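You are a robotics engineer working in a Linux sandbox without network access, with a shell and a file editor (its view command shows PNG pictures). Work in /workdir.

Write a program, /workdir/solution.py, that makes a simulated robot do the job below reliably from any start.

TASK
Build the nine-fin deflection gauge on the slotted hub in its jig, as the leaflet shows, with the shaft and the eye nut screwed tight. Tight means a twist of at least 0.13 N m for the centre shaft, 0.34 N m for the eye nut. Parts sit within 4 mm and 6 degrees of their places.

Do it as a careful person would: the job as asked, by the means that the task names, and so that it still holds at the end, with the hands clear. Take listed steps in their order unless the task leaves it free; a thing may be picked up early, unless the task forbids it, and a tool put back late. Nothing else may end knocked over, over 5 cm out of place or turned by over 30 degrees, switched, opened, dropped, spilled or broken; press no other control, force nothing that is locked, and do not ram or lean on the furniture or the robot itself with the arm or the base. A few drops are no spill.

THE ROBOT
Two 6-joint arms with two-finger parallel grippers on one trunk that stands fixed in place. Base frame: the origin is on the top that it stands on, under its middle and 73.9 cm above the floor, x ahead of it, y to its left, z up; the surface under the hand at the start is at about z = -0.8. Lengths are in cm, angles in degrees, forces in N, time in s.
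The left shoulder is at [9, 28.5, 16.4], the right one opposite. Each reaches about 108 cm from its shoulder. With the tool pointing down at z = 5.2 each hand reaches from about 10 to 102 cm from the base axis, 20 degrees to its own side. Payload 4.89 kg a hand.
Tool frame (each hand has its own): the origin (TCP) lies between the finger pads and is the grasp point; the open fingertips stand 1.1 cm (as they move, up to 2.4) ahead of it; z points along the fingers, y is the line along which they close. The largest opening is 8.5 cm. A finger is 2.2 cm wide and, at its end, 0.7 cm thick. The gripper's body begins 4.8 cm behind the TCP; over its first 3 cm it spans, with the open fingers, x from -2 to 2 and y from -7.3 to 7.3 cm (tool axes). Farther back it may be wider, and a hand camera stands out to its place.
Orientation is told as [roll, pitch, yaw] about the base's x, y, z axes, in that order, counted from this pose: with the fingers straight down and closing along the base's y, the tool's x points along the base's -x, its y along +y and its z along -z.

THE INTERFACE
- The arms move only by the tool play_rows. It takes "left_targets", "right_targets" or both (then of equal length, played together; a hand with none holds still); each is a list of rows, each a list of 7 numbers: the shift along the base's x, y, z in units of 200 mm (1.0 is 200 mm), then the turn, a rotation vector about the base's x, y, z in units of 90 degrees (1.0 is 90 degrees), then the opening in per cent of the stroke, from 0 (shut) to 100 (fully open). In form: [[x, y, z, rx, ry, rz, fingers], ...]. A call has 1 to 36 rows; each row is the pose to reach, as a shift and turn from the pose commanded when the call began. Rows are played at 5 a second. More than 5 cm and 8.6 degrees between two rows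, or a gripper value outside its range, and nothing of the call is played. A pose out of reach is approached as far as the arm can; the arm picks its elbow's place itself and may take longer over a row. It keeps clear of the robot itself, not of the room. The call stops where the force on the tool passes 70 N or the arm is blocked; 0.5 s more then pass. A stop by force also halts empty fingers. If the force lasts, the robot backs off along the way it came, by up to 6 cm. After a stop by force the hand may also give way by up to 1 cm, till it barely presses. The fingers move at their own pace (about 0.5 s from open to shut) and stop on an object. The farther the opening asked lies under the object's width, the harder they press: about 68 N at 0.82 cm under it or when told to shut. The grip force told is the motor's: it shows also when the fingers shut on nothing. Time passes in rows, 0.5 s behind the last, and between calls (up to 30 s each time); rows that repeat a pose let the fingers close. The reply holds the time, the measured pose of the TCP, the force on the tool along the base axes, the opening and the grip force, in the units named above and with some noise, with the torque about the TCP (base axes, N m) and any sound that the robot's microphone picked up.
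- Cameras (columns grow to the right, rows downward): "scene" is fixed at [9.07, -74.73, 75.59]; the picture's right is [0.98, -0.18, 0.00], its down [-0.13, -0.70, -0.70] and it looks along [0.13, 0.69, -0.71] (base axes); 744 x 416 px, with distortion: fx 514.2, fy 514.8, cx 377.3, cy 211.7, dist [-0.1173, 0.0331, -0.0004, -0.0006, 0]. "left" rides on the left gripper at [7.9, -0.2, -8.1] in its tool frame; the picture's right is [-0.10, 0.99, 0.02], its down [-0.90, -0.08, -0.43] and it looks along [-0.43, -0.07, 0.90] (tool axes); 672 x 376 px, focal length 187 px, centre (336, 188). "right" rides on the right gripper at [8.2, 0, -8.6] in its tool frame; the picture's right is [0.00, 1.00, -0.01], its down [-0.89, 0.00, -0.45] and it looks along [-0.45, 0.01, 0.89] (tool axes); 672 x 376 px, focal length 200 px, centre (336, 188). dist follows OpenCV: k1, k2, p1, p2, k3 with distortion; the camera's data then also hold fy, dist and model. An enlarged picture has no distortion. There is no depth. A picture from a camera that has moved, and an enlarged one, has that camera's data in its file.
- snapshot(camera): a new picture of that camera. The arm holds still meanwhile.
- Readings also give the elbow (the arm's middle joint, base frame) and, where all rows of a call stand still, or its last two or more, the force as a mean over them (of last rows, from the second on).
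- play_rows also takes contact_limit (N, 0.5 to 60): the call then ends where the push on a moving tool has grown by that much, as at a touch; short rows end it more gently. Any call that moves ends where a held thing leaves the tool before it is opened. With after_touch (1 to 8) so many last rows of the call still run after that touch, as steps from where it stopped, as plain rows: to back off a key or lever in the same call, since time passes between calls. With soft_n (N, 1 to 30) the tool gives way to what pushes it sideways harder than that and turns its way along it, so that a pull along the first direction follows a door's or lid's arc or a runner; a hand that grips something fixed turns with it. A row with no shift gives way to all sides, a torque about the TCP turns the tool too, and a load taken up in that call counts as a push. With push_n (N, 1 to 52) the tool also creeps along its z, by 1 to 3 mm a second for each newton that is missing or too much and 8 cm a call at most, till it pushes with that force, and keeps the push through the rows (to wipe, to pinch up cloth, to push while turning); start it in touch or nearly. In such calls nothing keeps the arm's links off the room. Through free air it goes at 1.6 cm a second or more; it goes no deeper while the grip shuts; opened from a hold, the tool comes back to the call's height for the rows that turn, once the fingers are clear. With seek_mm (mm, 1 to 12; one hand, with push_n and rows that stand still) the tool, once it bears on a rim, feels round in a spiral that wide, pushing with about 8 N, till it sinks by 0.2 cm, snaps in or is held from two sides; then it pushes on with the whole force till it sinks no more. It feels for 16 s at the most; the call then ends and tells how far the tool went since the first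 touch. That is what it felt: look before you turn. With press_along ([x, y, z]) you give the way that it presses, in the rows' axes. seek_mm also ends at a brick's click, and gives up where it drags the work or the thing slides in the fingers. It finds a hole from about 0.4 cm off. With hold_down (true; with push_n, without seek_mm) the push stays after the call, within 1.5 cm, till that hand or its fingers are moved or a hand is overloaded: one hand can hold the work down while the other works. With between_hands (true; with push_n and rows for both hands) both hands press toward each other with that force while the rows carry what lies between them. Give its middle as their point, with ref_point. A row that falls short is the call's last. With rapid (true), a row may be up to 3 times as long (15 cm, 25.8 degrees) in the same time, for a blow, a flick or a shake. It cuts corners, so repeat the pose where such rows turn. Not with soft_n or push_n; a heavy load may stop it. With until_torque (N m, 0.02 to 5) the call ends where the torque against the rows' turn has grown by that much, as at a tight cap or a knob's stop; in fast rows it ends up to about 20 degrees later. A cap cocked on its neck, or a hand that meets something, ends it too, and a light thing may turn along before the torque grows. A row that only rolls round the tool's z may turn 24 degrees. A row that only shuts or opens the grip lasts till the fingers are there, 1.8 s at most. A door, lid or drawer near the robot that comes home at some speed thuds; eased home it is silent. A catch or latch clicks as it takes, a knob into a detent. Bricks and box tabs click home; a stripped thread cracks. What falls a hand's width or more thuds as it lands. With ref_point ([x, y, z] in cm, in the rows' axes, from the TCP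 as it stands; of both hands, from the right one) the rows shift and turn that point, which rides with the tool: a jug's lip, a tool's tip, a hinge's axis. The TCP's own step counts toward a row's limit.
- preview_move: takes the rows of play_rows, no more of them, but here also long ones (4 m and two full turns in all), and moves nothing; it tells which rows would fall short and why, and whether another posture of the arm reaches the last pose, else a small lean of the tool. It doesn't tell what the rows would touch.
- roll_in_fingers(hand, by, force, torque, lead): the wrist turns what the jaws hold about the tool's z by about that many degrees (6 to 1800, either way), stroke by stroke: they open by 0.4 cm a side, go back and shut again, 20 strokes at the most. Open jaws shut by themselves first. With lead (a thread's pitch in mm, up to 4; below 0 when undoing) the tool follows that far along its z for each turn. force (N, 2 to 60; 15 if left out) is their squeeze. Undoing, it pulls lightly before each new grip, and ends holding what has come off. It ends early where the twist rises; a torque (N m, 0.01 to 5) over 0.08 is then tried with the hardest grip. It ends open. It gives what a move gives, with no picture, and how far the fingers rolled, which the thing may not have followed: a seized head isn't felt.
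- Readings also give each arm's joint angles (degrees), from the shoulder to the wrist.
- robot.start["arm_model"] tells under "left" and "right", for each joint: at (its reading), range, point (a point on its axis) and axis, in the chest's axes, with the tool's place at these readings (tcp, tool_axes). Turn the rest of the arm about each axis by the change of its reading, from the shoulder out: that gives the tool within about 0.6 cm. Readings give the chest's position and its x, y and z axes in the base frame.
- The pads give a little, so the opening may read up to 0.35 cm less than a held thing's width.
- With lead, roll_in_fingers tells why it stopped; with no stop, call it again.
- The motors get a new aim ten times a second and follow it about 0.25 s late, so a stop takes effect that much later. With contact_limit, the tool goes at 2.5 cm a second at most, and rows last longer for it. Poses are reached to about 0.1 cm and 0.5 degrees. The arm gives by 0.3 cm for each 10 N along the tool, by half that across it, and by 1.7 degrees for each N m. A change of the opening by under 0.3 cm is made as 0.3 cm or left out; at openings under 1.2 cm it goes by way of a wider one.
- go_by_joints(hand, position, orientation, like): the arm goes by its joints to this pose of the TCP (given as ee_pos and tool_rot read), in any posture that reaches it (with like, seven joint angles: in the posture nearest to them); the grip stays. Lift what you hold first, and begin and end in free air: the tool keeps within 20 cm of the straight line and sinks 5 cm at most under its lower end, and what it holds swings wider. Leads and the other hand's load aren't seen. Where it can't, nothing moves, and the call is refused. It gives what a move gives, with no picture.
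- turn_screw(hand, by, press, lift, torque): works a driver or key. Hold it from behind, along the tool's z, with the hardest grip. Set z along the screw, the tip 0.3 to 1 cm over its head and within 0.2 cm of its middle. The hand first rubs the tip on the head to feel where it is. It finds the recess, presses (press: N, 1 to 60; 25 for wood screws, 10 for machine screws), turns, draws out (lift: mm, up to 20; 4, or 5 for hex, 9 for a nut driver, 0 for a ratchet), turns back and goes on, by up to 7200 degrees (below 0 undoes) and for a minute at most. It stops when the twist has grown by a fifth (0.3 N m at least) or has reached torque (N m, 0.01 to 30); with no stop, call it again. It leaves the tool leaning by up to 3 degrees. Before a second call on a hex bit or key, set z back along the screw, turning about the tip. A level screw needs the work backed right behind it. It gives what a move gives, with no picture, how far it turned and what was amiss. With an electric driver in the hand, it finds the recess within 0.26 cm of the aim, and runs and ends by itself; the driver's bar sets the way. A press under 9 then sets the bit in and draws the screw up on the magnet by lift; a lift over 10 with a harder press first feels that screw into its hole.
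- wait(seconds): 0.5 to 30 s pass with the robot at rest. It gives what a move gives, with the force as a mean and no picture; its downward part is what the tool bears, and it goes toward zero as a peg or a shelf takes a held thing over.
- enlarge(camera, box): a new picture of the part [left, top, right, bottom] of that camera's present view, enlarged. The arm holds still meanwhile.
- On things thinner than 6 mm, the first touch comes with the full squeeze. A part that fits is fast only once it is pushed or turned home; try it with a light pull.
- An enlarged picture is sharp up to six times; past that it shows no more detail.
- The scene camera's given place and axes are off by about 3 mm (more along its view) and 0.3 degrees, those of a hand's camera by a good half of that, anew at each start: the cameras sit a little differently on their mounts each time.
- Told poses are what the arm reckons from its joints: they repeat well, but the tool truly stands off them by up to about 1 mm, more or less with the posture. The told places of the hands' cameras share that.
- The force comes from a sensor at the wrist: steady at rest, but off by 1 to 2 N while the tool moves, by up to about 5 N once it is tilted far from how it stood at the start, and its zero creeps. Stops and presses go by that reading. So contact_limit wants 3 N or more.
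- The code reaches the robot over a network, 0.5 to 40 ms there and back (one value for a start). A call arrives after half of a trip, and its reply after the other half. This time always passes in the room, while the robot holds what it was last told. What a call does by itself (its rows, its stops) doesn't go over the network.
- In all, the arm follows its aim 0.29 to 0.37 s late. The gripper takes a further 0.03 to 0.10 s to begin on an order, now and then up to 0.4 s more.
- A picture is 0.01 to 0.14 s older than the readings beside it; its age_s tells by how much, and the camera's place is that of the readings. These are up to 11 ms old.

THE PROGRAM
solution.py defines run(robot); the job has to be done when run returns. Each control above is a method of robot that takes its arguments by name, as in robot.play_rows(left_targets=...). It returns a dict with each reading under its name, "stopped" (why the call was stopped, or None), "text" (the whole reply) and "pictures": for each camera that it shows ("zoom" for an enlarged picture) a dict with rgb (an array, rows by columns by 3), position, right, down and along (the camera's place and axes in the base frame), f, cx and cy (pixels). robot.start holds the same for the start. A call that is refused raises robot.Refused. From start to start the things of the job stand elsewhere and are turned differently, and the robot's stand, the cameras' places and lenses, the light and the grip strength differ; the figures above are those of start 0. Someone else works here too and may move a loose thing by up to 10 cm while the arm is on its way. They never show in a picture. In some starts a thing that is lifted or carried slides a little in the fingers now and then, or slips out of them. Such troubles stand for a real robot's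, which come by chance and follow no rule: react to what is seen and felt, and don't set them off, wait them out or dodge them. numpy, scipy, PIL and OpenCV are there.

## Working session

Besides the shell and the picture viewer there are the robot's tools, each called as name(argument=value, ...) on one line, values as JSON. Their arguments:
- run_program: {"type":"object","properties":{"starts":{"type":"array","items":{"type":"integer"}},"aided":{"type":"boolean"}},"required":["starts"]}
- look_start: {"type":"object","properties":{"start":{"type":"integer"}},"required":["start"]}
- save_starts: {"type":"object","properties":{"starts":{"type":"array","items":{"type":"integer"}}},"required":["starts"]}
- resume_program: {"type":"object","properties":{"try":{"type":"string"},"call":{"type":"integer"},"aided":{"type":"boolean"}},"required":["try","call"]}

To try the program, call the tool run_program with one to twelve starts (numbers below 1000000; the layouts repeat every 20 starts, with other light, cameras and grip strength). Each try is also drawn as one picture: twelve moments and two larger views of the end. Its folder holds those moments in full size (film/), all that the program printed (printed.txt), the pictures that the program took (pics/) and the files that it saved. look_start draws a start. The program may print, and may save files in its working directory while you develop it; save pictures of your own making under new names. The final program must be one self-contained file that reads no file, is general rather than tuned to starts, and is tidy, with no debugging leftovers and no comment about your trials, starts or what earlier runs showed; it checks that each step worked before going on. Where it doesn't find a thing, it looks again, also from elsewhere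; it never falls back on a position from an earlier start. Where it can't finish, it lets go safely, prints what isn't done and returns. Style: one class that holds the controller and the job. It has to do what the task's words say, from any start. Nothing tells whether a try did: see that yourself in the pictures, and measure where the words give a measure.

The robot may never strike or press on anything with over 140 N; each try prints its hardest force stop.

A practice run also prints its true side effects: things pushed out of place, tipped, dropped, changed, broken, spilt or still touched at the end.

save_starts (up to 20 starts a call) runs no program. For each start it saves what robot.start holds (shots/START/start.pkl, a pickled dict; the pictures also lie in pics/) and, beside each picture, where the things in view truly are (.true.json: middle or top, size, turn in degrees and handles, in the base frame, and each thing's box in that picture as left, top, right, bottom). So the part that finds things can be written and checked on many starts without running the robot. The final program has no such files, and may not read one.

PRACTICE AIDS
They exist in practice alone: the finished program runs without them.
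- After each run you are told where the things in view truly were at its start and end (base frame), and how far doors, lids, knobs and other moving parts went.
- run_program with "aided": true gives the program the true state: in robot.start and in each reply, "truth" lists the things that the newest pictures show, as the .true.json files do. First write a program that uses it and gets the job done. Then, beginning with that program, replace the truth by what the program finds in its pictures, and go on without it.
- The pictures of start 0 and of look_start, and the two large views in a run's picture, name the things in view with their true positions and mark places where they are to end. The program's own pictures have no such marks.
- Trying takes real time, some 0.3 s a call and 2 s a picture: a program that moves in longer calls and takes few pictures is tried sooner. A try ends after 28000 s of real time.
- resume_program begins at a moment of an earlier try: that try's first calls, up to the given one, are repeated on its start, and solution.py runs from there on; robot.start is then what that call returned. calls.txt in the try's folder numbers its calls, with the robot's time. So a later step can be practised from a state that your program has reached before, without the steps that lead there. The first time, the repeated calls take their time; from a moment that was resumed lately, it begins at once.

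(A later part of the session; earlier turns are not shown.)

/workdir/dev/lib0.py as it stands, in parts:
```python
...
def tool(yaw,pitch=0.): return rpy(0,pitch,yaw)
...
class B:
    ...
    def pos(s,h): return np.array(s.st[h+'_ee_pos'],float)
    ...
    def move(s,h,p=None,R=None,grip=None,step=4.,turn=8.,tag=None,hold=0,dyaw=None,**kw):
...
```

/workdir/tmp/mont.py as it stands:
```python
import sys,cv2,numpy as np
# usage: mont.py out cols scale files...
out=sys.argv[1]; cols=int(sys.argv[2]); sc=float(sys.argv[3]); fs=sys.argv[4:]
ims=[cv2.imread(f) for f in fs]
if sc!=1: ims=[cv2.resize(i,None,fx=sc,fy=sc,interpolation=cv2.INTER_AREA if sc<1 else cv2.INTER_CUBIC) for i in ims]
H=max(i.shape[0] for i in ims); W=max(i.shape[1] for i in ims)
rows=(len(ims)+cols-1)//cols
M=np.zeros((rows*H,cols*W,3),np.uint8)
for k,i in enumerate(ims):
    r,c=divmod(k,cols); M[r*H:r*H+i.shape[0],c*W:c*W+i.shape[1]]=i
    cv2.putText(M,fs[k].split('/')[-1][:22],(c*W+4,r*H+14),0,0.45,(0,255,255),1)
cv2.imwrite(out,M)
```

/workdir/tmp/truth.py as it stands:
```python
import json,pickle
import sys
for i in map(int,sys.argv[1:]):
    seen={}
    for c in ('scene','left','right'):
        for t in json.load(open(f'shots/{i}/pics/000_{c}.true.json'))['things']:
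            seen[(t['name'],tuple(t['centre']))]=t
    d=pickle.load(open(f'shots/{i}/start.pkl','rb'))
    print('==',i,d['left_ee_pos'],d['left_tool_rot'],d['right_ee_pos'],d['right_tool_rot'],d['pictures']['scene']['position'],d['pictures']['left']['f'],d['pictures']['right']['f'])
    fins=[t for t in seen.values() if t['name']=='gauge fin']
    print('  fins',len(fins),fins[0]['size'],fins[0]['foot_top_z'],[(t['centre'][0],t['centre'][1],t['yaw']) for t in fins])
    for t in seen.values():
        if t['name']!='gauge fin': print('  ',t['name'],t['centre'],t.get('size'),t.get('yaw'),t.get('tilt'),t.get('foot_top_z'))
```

run_program(starts=[3], aided=true)

```text
start 3: the program ran to its end; ended at 154 s after 44 calls; force stops 0; side effects: gm fin8 is still touched; picture: runs/005_start3/film.png
truly, at the start (base frame, cm): gauge fin middle [55.8, 32.0, 7.7], turned 137.0 degrees; gauge fin middle [52.8, 28.9, 7.7], turned 137.0 degrees; gauge fin middle [49.9, 25.7, 7.7], turned 137.0 degrees; gauge fin middle [47.0, 22.6, 7.7], turned 137.0 degrees; gauge fin middle [44.1, 19.4, 7.7], turned 137.0 degrees; gauge fin middle [49.3, -16.2, 7.7], turned -176.0 degrees; gauge fin middle [49.6, -20.4, 7.7], turned -176.0 degrees; gauge fin middle [50.0, -24.7, 7.7], turned -176.0 degrees; gauge fin middle [50.3, -29.0, 7.7], turned -176.0 degrees; nose cap middle [30.7, 23.0, 1.8], turned 46.0 degrees; brass washer middle [52.0, -40.6, 0.0], turned -122.0 degrees; red collar middle [22.3, -37.2, 0.2], turned 75.0 degrees; centre shaft middle [35.0, -20.3, 9.4], turned -26.0 degrees; eye nut middle [33.1, -11.4, 0.8], turned 177.0 degrees; oil can middle [67.6, 51.8, 9.8], turned -104.0 degrees; slotted hub middle [40.7, -2.9, 4.6], turned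 -86.0 degrees
truly, at the end (base frame, cm): gauge fin middle [55.8, 32.0, 7.7], turned 137.0 degrees; gauge fin middle [52.8, 28.9, 7.7], turned 137.0 degrees; gauge fin middle [49.9, 25.7, 7.7], turned 137.0 degrees; gauge fin middle [47.0, 22.6, 7.7], turned 137.0 degrees; gauge fin middle [44.1, 19.4, 7.7], turned 137.0 degrees; gauge fin middle [49.3, -16.2, 7.7], turned -176.0 degrees; gauge fin middle [49.6, -20.4, 7.7], turned -176.0 degrees; gauge fin middle [50.0, -24.7, 7.7], turned -176.0 degrees; gauge fin middle [34.3, -10.1, 21.6], turned -170.0 degrees; nose cap middle [30.7, 23.0, 1.8], turned 46.0 degrees; brass washer middle [52.0, -40.6, 0.0], turned -122.0 degrees; red collar middle [22.3, -37.2, 0.2], turned 75.0 degrees; centre shaft middle [40.7, -3.0, 15.3], turned -17.0 degrees; eye nut middle [33.1, -11.4, 0.8], turned 177.0 degrees; slotted hub middle [40.7, -3.0, 4.6], turned -88.0 degrees; fin holder middle [51.0, 24.7, 1.1], turned -133.0 degrees
bot's body; short by 1.6 cm and 1.0 degrees)"]
down t 13.5 stop: None [34.99, -20.34, 13.79] [0.0, 0.0, 0.0] [-0.1, 0.0, 0.2] [0.0, -0.02, 0.0] 5.0 0.0 []
close t 15.5 stop: None [34.98, -20.33, 13.81] [0.1, 0.0, 0.0] [-0.4, -0.1, 0.4] [-0.01, -0.06, 0.01] 2.52 85.5 []
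lift t 16.9 stop: None [34.97, -20.32, 16.86] [0.1, 0.0, 0.0] [0.1, -0.3, -2.1] [0.03, 0.01, -0.01] 2.52 86.4 []
lift t 18.6 stop: None [34.95, -20.31, 23.84] [0.0, 0.0, 0.0] [0.0, -0.1, -2.2] [0.01, 0.02, 0.0] 2.52 86.0 []
over t 21.1 stop: None [40.71, -2.95, 21.64] [0.1, 0.0, 0.0] [0.1, -0.2, -1.2] [0.03, 0.01, 0.01] 2.52 86.2 []
touch t 24.1 stop: stopped in row 12 (right hand): the force on the tool changed by as much as was asked; the commanded pose now lies on the row's line, as far along as the tool got [40.7, -2.97, 20.35] [0.1, -0.1, 0.0] [0.0, 0.0, -2.2] [0.07, -0.1, 0.02] 2.52 86.1 ["stopped in row 12 (right hand): the force on the tool changed by as much as was asked; the commanded pose now lies on the row's line, as far along as the tool got"]
push t 26.0 stop: None [40.73, -2.95, 20.35] [0.0, -0.1, 0.0] [-1.9, -1.8, 9.6] [0.02, 0.02, 0.03] 2.52 86.1 []
roll t 89.6 stop: None [40.7, -3.04, 19.99] [-0.5, -0.2, -120.1] [-0.1, -0.3, 0.3] [0.05, 0.02, -0.01] 3.79 0.3 ['fingers rolled: 1020.0', 'strokes: 7']
roll t 137.3 stop: the twist at the wrist rose to the torque asked for [40.71, -2.97, 19.78] [0.1, 0.3, 49.2] [0.3, 0.0, 0.0] [0.0, 0.05, 0.02] 3.84 0.1 ['fingers rolled: 412.0', 'strokes: 5', 'stopped: the twist at the wrist rose to the torque asked for']
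down t 146.0 stop: None [50.96, -28.96, 13.16] [-0.3, -0.1, 4.1] [-0.3, 0.1, 0.0] [-0.03, -0.03, 0.0] 1.83 0.1 []
close t 147.1 stop: None [50.97, -28.97, 13.15] [0.2, -0.1, 4.1] [-0.1, -0.3, 0.2] [0.04, 0.0, 0.0] 0.52 95.1 []
lift t 148.3 stop: None [50.92, -28.99, 16.08] [0.2, -0.1, 4.1] [0.3, 0.1, -0.9] [-0.01, 0.04, -0.01] 0.52 95.1 []
lift t 150.2 stop: None [50.94, -28.98, 28.1] [0.2, -0.1, 4.1] [-0.3, 0.3, -1.2] [-0.05, -0.02, -0.02] 0.52 95.3 []
[ 38.   -31.95  25.03] [-0.1, 0.2, -35.1] [{'name': 'gauge fin', 'centre': [50.0, -24.7, 7.7], 'size': [5.2, 0.5, 14.3], 'yaw': -176.0, 'tilt': 0, 'foot_top_z': [0.6, 14.9]}, {'name': 'gauge fin', 'centre': [37.5, -31.6, 19.6], 'size': [5.2, 0.5, 14.3], 'yaw': 145.0, 'tilt': 0, 'foot_top_z': [12.5, 26.8]}, {'name': 'centre shaft', 'centre': [40.7, -3.0, 15.3], 'size': [2.6, 2.6, 16.8], 'yaw': -17.0, 'tilt': 0, 'foot_top_z': [6.9, 23.7]}]
[ 34.96 -10.01  26.99] [0.1, -0.3, 9.8]
```

```bash
cd /workdir; head -2 runs/005_start3/printed.txt | cut -c1-400; ls runs/005_start3/pics | grep png | tr '\n' ' '; python3 tmp/mont.py tmp/m.png 3 1 $(ls runs/005_start3/pics/*zoom*.png)
```

```text
obs t 5.4 stop: None [31.98, 22.2, 26.26] [1.5, -55.6, -72.5] [-1.2, 2.2, 0.5] [-0.09, -0.09, -0.02] 8.53 0.1 ["left hand out of reach, approached as far as the arm can: row 8 (row 8: the arm would meet the robot's body; short by 2.0 cm and 5.0 degrees)"]
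obs t 6.8 stop: None [32.85, 18.53, 15.61] [-0.3, -59.1, -70.2] [-1.1, 3.0, 0.7] [-0.12, -0.09, -0.03] 8.53 0.1 ["left hand out of reach, approached as far as the arm can: row 4 (row 4: the arm would meet the robot's body; short by 1.6 cm and 1.0 degrees)"]
000_left.png 000_right.png 000_scene.png 005_left.png 006_zoom.png 007_zoom.png 008_zoom.png 013_right.png 018_right.png 019_zoom.png 022_zoom.png 023_right.png 024_zoom.png 027_zoom.png 031_zoom.png 034_zoom.png 039_right.png 040_zoom.png 046_right.png 047_zoom.png 049_zoom.png 052_zoom.png 
```

View /workdir/tmp/m.png

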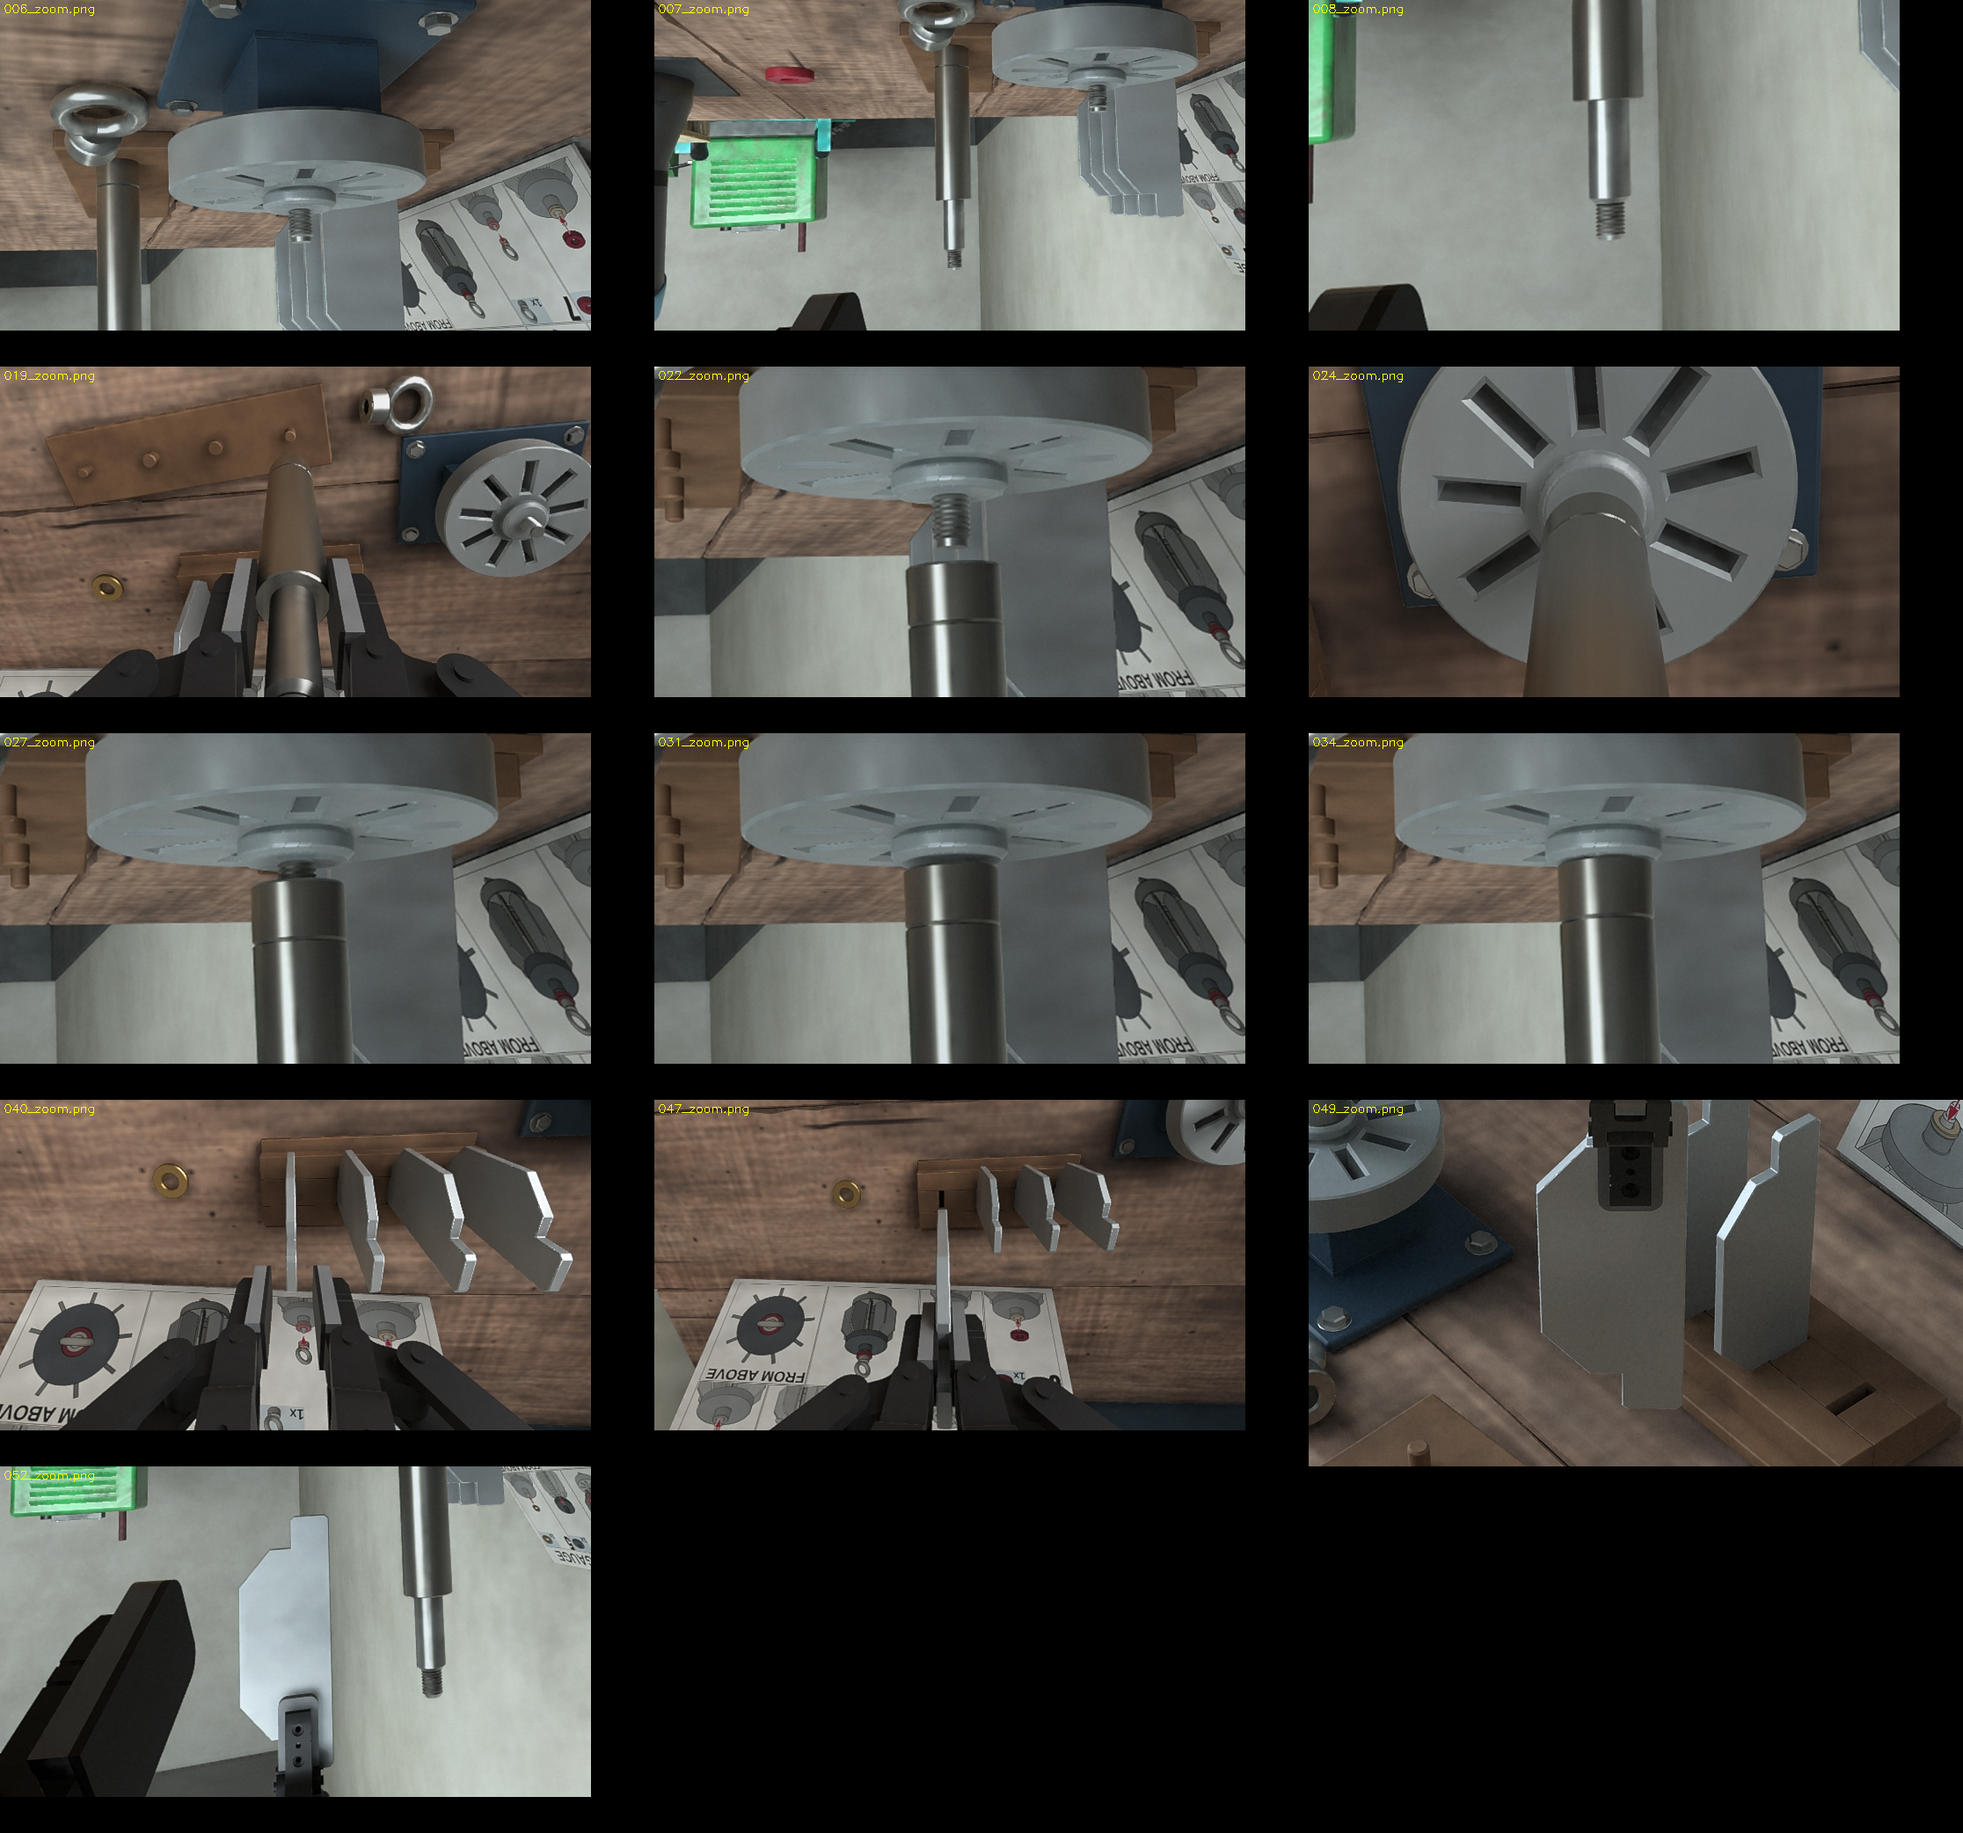

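```bash
cd /workdir && cat > dev/util.py <<'E'
import json,cv2,numpy as np
def load(f):
    c=json.load(open(f[:-4]+'.json'))
    for k in('position','right','down','along','dist'):
        if k in c: c[k]=np.array(c[k],float)
    c['rgb']=cv2.imread(f)[:,:,::-1].copy(); return c
def proj(c,P):
    d=np.array(P,float)-c['position']; z=d@c['along']; x=d@c['right']/z; y=d@c['down']/z
    if 'dist' in c:
        r2=x*x+y*y; k=1+c['dist'][0]*r2+c['dist'][1]*r2*r2; x=x*k; y=y*k
    return np.stack([c['f']*x+c['cx'],c.get('fy',c['f'])*y+c['cy']],-1)
def rect(c,o,u,v,ur,vr,ppc=60,grid=1):
    a=np.arange(ur[0],ur[1],1/ppc); b=np.arange(vr[1],vr[0],-1/ppc)
    P=np.array(o)+a[None,:,None]*np.array(u)+b[:,None,None]*np.array(v)
    q=proj(c,P).astype(np.float32)-.5
    im=cv2.remap(c['rgb'][:,:,::-1].copy(),q[...,0],q[...,1],cv2.INTER_CUBIC)
    if grid:
        g=im.copy()
        for x in np.arange(np.ceil(ur[0]/grid)*grid,ur[1],grid):
            X=int(round((x-ur[0])*ppc)); cv2.line(g,(X,0),(X,9999),(0,255,255),1); cv2.putText(im,'%g'%x,(X+2,12),0,.4,(0,0,255),1)
        for y in np.arange(np.ceil(vr[0]/grid)*grid,vr[1],grid):
            Y=int(round((vr[1]-y)*ppc)); cv2.line(g,(0,Y),(9999,Y),(0,255,255),1); cv2.putText(im,'%g'%y,(2,Y-2),0,.4,(0,0,255),1)
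        im=cv2.addWeighted(im,.72,g,.28,0)
    return im
def side(c,o,ur,vr,ppc=60):
    d=np.array(o)-c['position']; u=np.array([d[1],-d[0],0]); u/=np.linalg.norm(u)
    return rect(c,o,u,[0,0,1],ur,vr,ppc)
def hcat(ims):
    H=max(i.shape[0] for i in ims); return np.hstack([np.pad(i,((0,H-i.shape[0]),(0,4),(0,0))) for i in ims])
def vcat(ims):
    W=max(i.shape[1] for i in ims); return np.vstack([np.pad(i,((0,4),(0,W-i.shape[1]),(0,0))) for i in ims])
E
cat > tmp/a.py <<'E'
import sys; sys.path.insert(0,'dev')
from util import *
d='runs/005_start3/pics/'
a=np.radians(9.8+180); a2=np.radians(-176)
ims=[rect(load(d+'052_zoom.png'),[34.96,-10.01,26.99],[np.cos(a),np.sin(a),0],[0,0,1],(-3,4),(-13.5,2.5)),
rect(load(d+'049_zoom.png'),[50.0,-24.7,0],[np.cos(a2),np.sin(a2),0],[0,0,1],(-3.5,3.5),(0,16)),
side(load(d+'007_zoom.png'),[35,-20.3,0],(-2,2),(0,18.5),50),side(load(d+'008_zoom.png'),[35,-20.3,0],(-2,2),(10,18.5),100),
side(load(d+'022_zoom.png'),[40.7,-2.9,0],(-3,3),(3,12),100)]
cv2.imwrite('tmp/m.png',hcat(ims))
d='runs/003_start3/pics/'
cv2.imwrite('tmp/m2.png',hcat([rect(load(d+f),[40.7,-2.9,6.1],[np.cos(a2),np.sin(a2),0],[-np.sin(a2),np.cos(a2),0],(-6,6),(-6,6),80) for f in('004_zoom.png','013_zoom.png')]))
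E
python3 tmp/a.py
```

```text
(no output)
```

View /workdir/tmp/m.png

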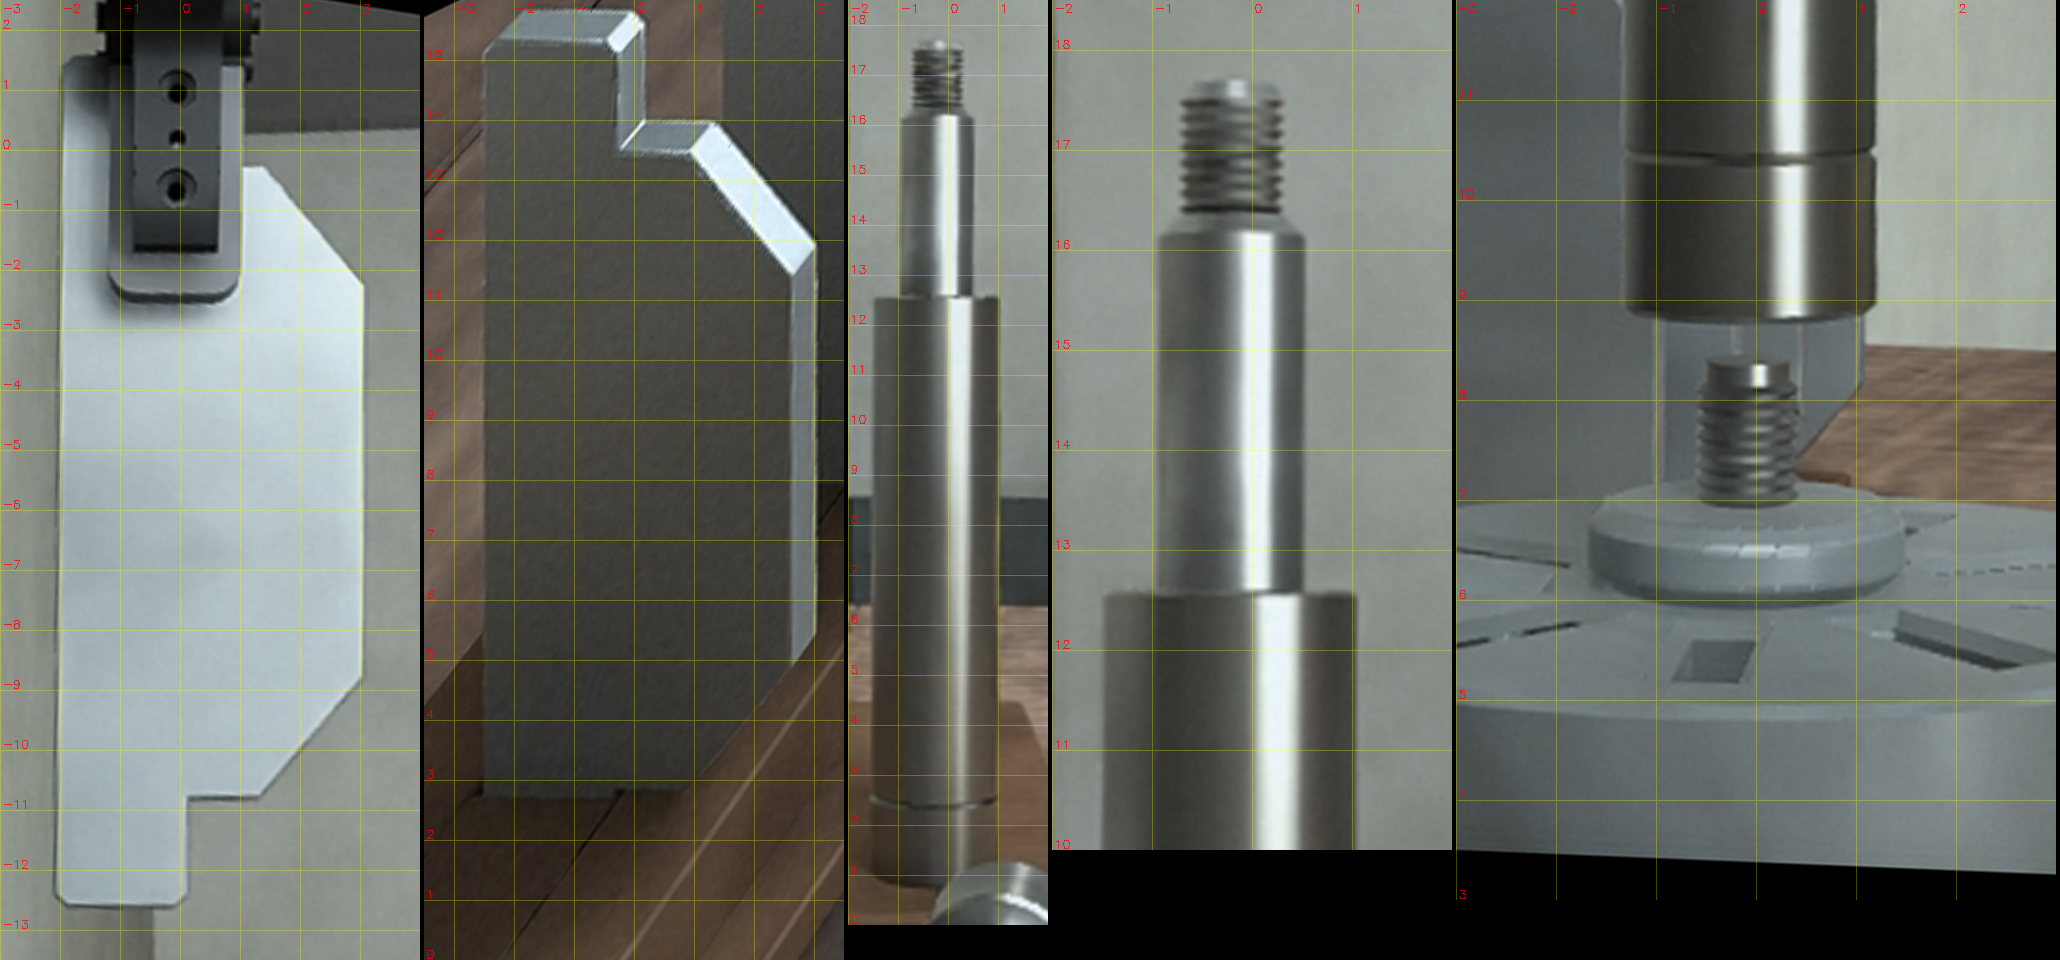

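View /workdir/tmp/m2.png

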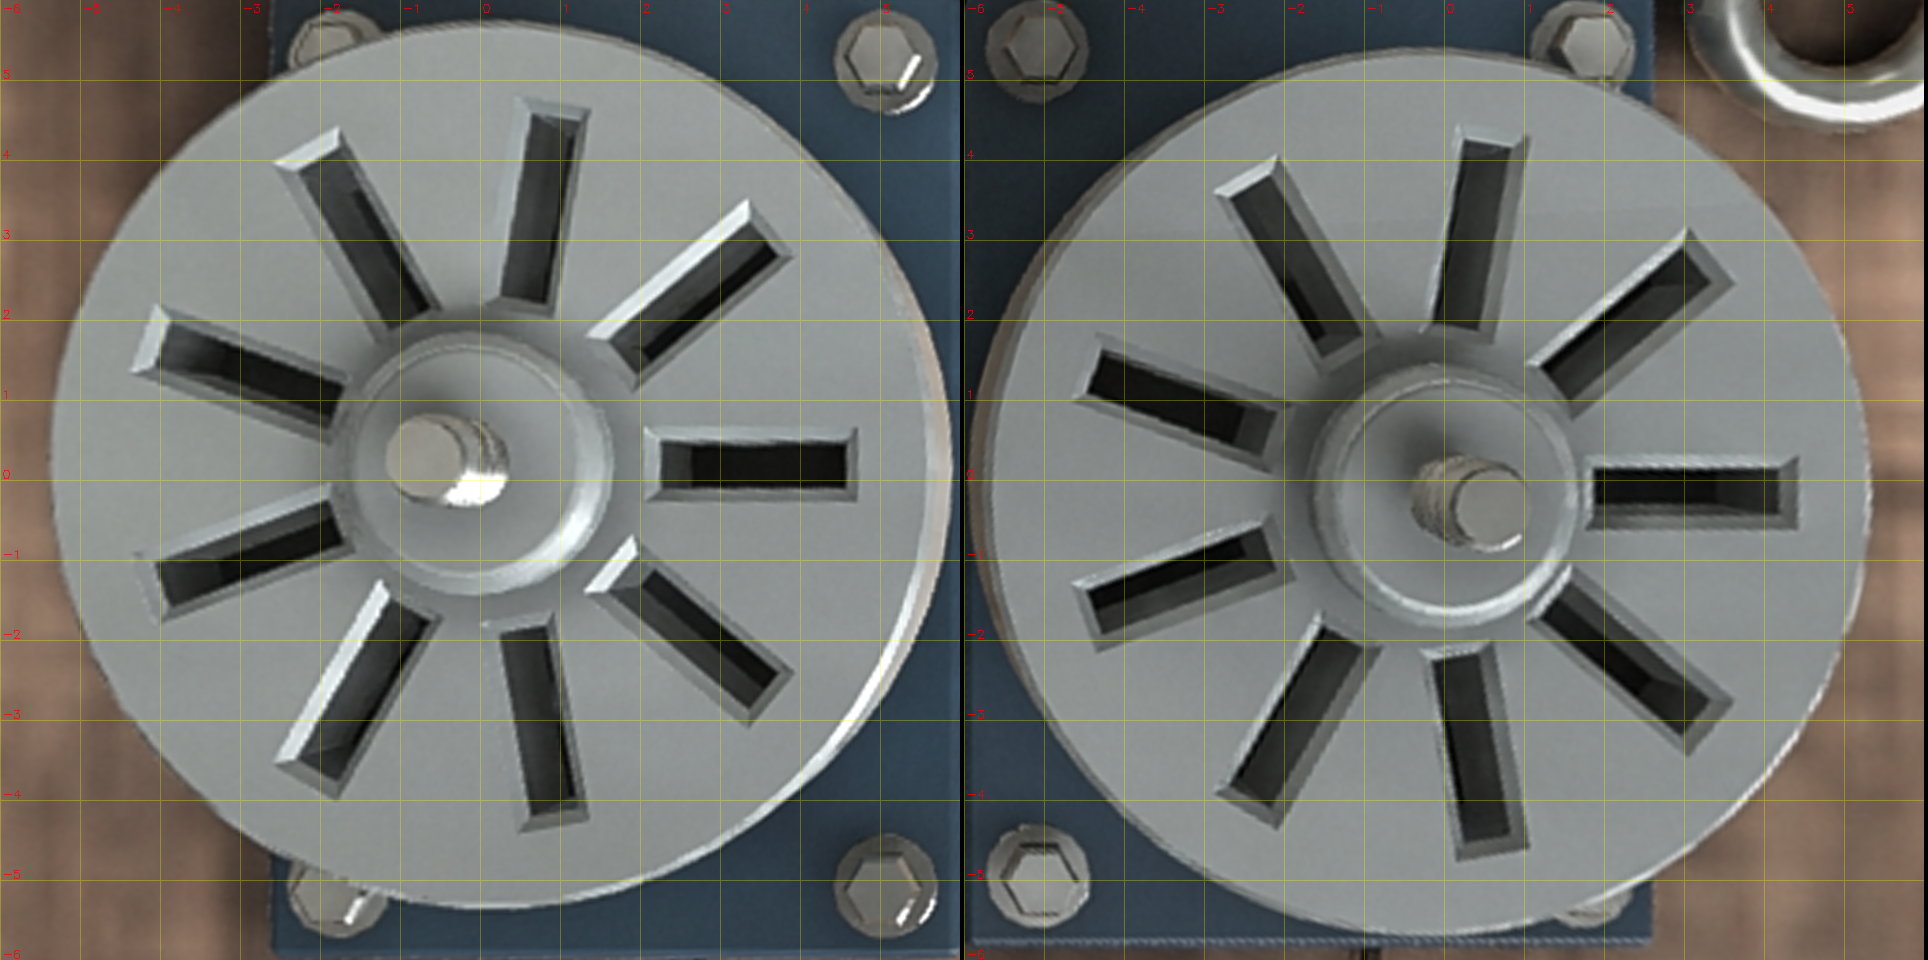

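```bash
cd /workdir
cat > dev/e3.py <<'E'
import json
def run(robot):
    b=B(robot); T={}
    def note(r):
        for t in r.get('truth',[]):
            t=dict(t); t.pop('box',None); T[t['name']+str([round(x/2) for x in t['centre']])]=t
    park={'left':[30,40,40],'right':[30,-40,40]}
    for h in park:
        b.move(h,[*b.pos(h)[:2],40],tool(0))
    for h in park: b.move(h,park[h],tool(0),tag='park')
    for h,sg in(('right',-1),('left',1)):
        for x,y in((38,36),(38,18),(38,1),(24,1),(24,16),(27,32)):
            b.move(h,[x,sg*y,40],tool(0),tag='v')
            note(robot.snapshot(camera=h))
            for y0 in(0,95): note(robot.enlarge(camera=h,box=[207,y0,465,y0+144]))
        b.move(h,park[h],tool(0))
    for x in range(4):
        for y in range(2): note(robot.enlarge(camera='scene',box=[150+x*140,40+y*180,150+x*140+150,40+y*180+150]))
    json.dump(list(T.values()),open('truth.json','w'))
    print('.'*3000)
E
cat dev/lib0.py dev/e3.py > solution.py; sed -i "s/print('.'\*3000)/pass/; s/,tag='v')/)/; s/,tag='park')/)/" solution.py
```

```text
(no output)
```

run_program(starts=[0,9], aided=true)

```text
start 0: the program ran to its end; ended at 31 s after 62 calls; force stops 0; side effects: none; picture: runs/006_start0/film.png
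truly, at the start (base frame, cm): gauge fin middle [28.7, -17.6, 6.9], turned 21.0 degrees; gauge fin middle [27.4, -14.0, 6.9], turned 21.0 degrees; gauge fin middle [26.0, -10.4, 6.9], turned 21.0 degrees; gauge fin middle [24.7, -6.8, 6.9], turned 21.0 degrees; gauge fin middle [23.3, -3.3, 6.9], turned 21.0 degrees; gauge fin middle [28.7, 4.7, 6.9], turned -153.0 degrees; gauge fin middle [30.4, 1.2, 6.9], turned -153.0 degrees; gauge fin middle [32.2, -2.2, 6.9], turned -153.0 degrees; gauge fin middle [33.9, -5.6, 6.9], turned -153.0 degrees; nose cap middle [8.5, 13.3, 1.2], turned 93.0 degrees; brass washer middle [43.6, 17.1, -0.5], turned 125.0 degrees; red collar middle [18.5, -30.0, -0.3], turned 41.0 degrees; centre shaft middle [25.2, 33.0, 8.5], turned 136.0 degrees; eye nut middle [12.3, 0.0, 0.2], turned 14.0 degrees; leaflet middle [54.7, -13.3, 11.6], turned -70.0 degrees; fin holder middle [32.5, 0.1, 0.5], turned -63.0 degrees
truly, at the end (base frame, cm): gauge fin middle [28.7, -17.6, 6.9], turned 21.0 degrees; gauge fin middle [27.4, -14.0, 6.9], turned 21.0 degrees; gauge fin middle [26.0, -10.4, 6.9], turned 21.0 degrees; gauge fin middle [24.7, -6.8, 6.9], turned 21.0 degrees; gauge fin middle [23.3, -3.3, 6.9], turned 21.0 degrees; gauge fin middle [28.7, 4.7, 6.9], turned -153.0 degrees; gauge fin middle [30.4, 1.2, 6.9], turned -153.0 degrees; gauge fin middle [32.2, -2.2, 6.9], turned -153.0 degrees; gauge fin middle [33.9, -5.6, 6.9], turned -153.0 degrees; nose cap middle [8.5, 13.3, 1.2], turned 93.0 degrees; brass washer middle [43.6, 17.1, -0.5], turned 125.0 degrees; red collar middle [18.5, -30.0, -0.3], turned 41.0 degrees; centre shaft middle [25.2, 33.0, 8.5], turned 136.0 degrees; eye nut middle [12.3, 0.0, 0.2], turned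 14.0 degrees; alcohol spray trigger middle [21.4, 58.9, 17.1], turned to -0.0 degrees (shut 0.0, open 20.0); alcohol spray middle [22.4, 56.1, 10.4], turned -71.0 degrees
truly, parts that move: alcohol spray trigger turns from 0 (shut) to 20 (open) degrees: -0 at the start, -0 to -0 on the way, -0 at the end

start 9: the program ran to its end; ended at 28 s after 62 calls; force stops 0; side effects: none; picture: runs/006_start9/film.png
truly, at the start (base frame, cm): gauge fin middle [20.2, 31.3, 6.6], turned -137.0 degrees; gauge fin middle [22.8, 28.6, 6.6], turned -137.0 degrees; gauge fin middle [25.4, 25.8, 6.6], turned -137.0 degrees; gauge fin middle [28.0, 23.0, 6.6], turned -137.0 degrees; gauge fin middle [30.6, 20.2, 6.6], turned -137.0 degrees; gauge fin middle [33.3, -6.5, 6.6], turned 171.0 degrees; gauge fin middle [32.7, -10.3, 6.6], turned 171.0 degrees; gauge fin middle [32.1, -14.0, 6.6], turned 171.0 degrees; gauge fin middle [31.6, -17.8, 6.6], turned 171.0 degrees; nose cap middle [3.9, 18.0, 1.0], turned 116.0 degrees; brass washer middle [37.3, 7.8, -0.7], turned 113.0 degrees; red collar middle [34.4, -25.9, -0.5], turned 30.0 degrees; centre shaft middle [7.1, -12.2, 8.2], turned 64.0 degrees; eye nut middle [37.9, -0.9, -0.1], turned 32.0 degrees; bar code scanner middle [45.7, 31.0, 7.3], turned -141.0 degrees; oil can middle [34.1, 51.6, 7.8], turned 12.0 degrees
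truly, at the end (base frame, cm): gauge fin middle [20.5, 31.1, 6.6], turned -137.0 degrees; gauge fin middle [22.8, 28.6, 6.6], turned -137.0 degrees; gauge fin middle [25.4, 25.8, 6.6], turned -137.0 degrees; gauge fin middle [28.0, 23.0, 6.6], turned -137.0 degrees; gauge fin middle [30.6, 20.2, 6.6], turned -137.0 degrees; gauge fin middle [33.3, -6.5, 6.6], turned 171.0 degrees; gauge fin middle [32.7, -10.3, 6.6], turned 171.0 degrees; gauge fin middle [32.1, -14.0, 6.6], turned 171.0 degrees; gauge fin middle [31.6, -17.8, 6.6], turned 171.0 degrees; nose cap middle [3.9, 18.0, 1.0], turned 116.0 degrees; brass washer middle [37.3, 7.8, -0.7], turned 113.0 degrees; red collar middle [34.4, -25.9, -0.5], turned 30.0 degrees; centre shaft middle [7.1, -12.2, 8.2], turned 64.0 degrees; eye nut middle [37.9, -0.9, -0.1], turned 32.0 degrees; oil can middle [34.1, 51.6, 7.8], turned 12.0 degrees; bar code scanner middle [45.7, 31.0, 7.3], turned -141.0 degrees
```

```bash
cd /workdir; cat runs/006_start*/printed.txt; python3 tmp/mont.py tmp/m.png 3 0.9 $(ls runs/006_start0/pics/*.png | sed -n '7,15p;22,30p')
```

```text
(no output)
```

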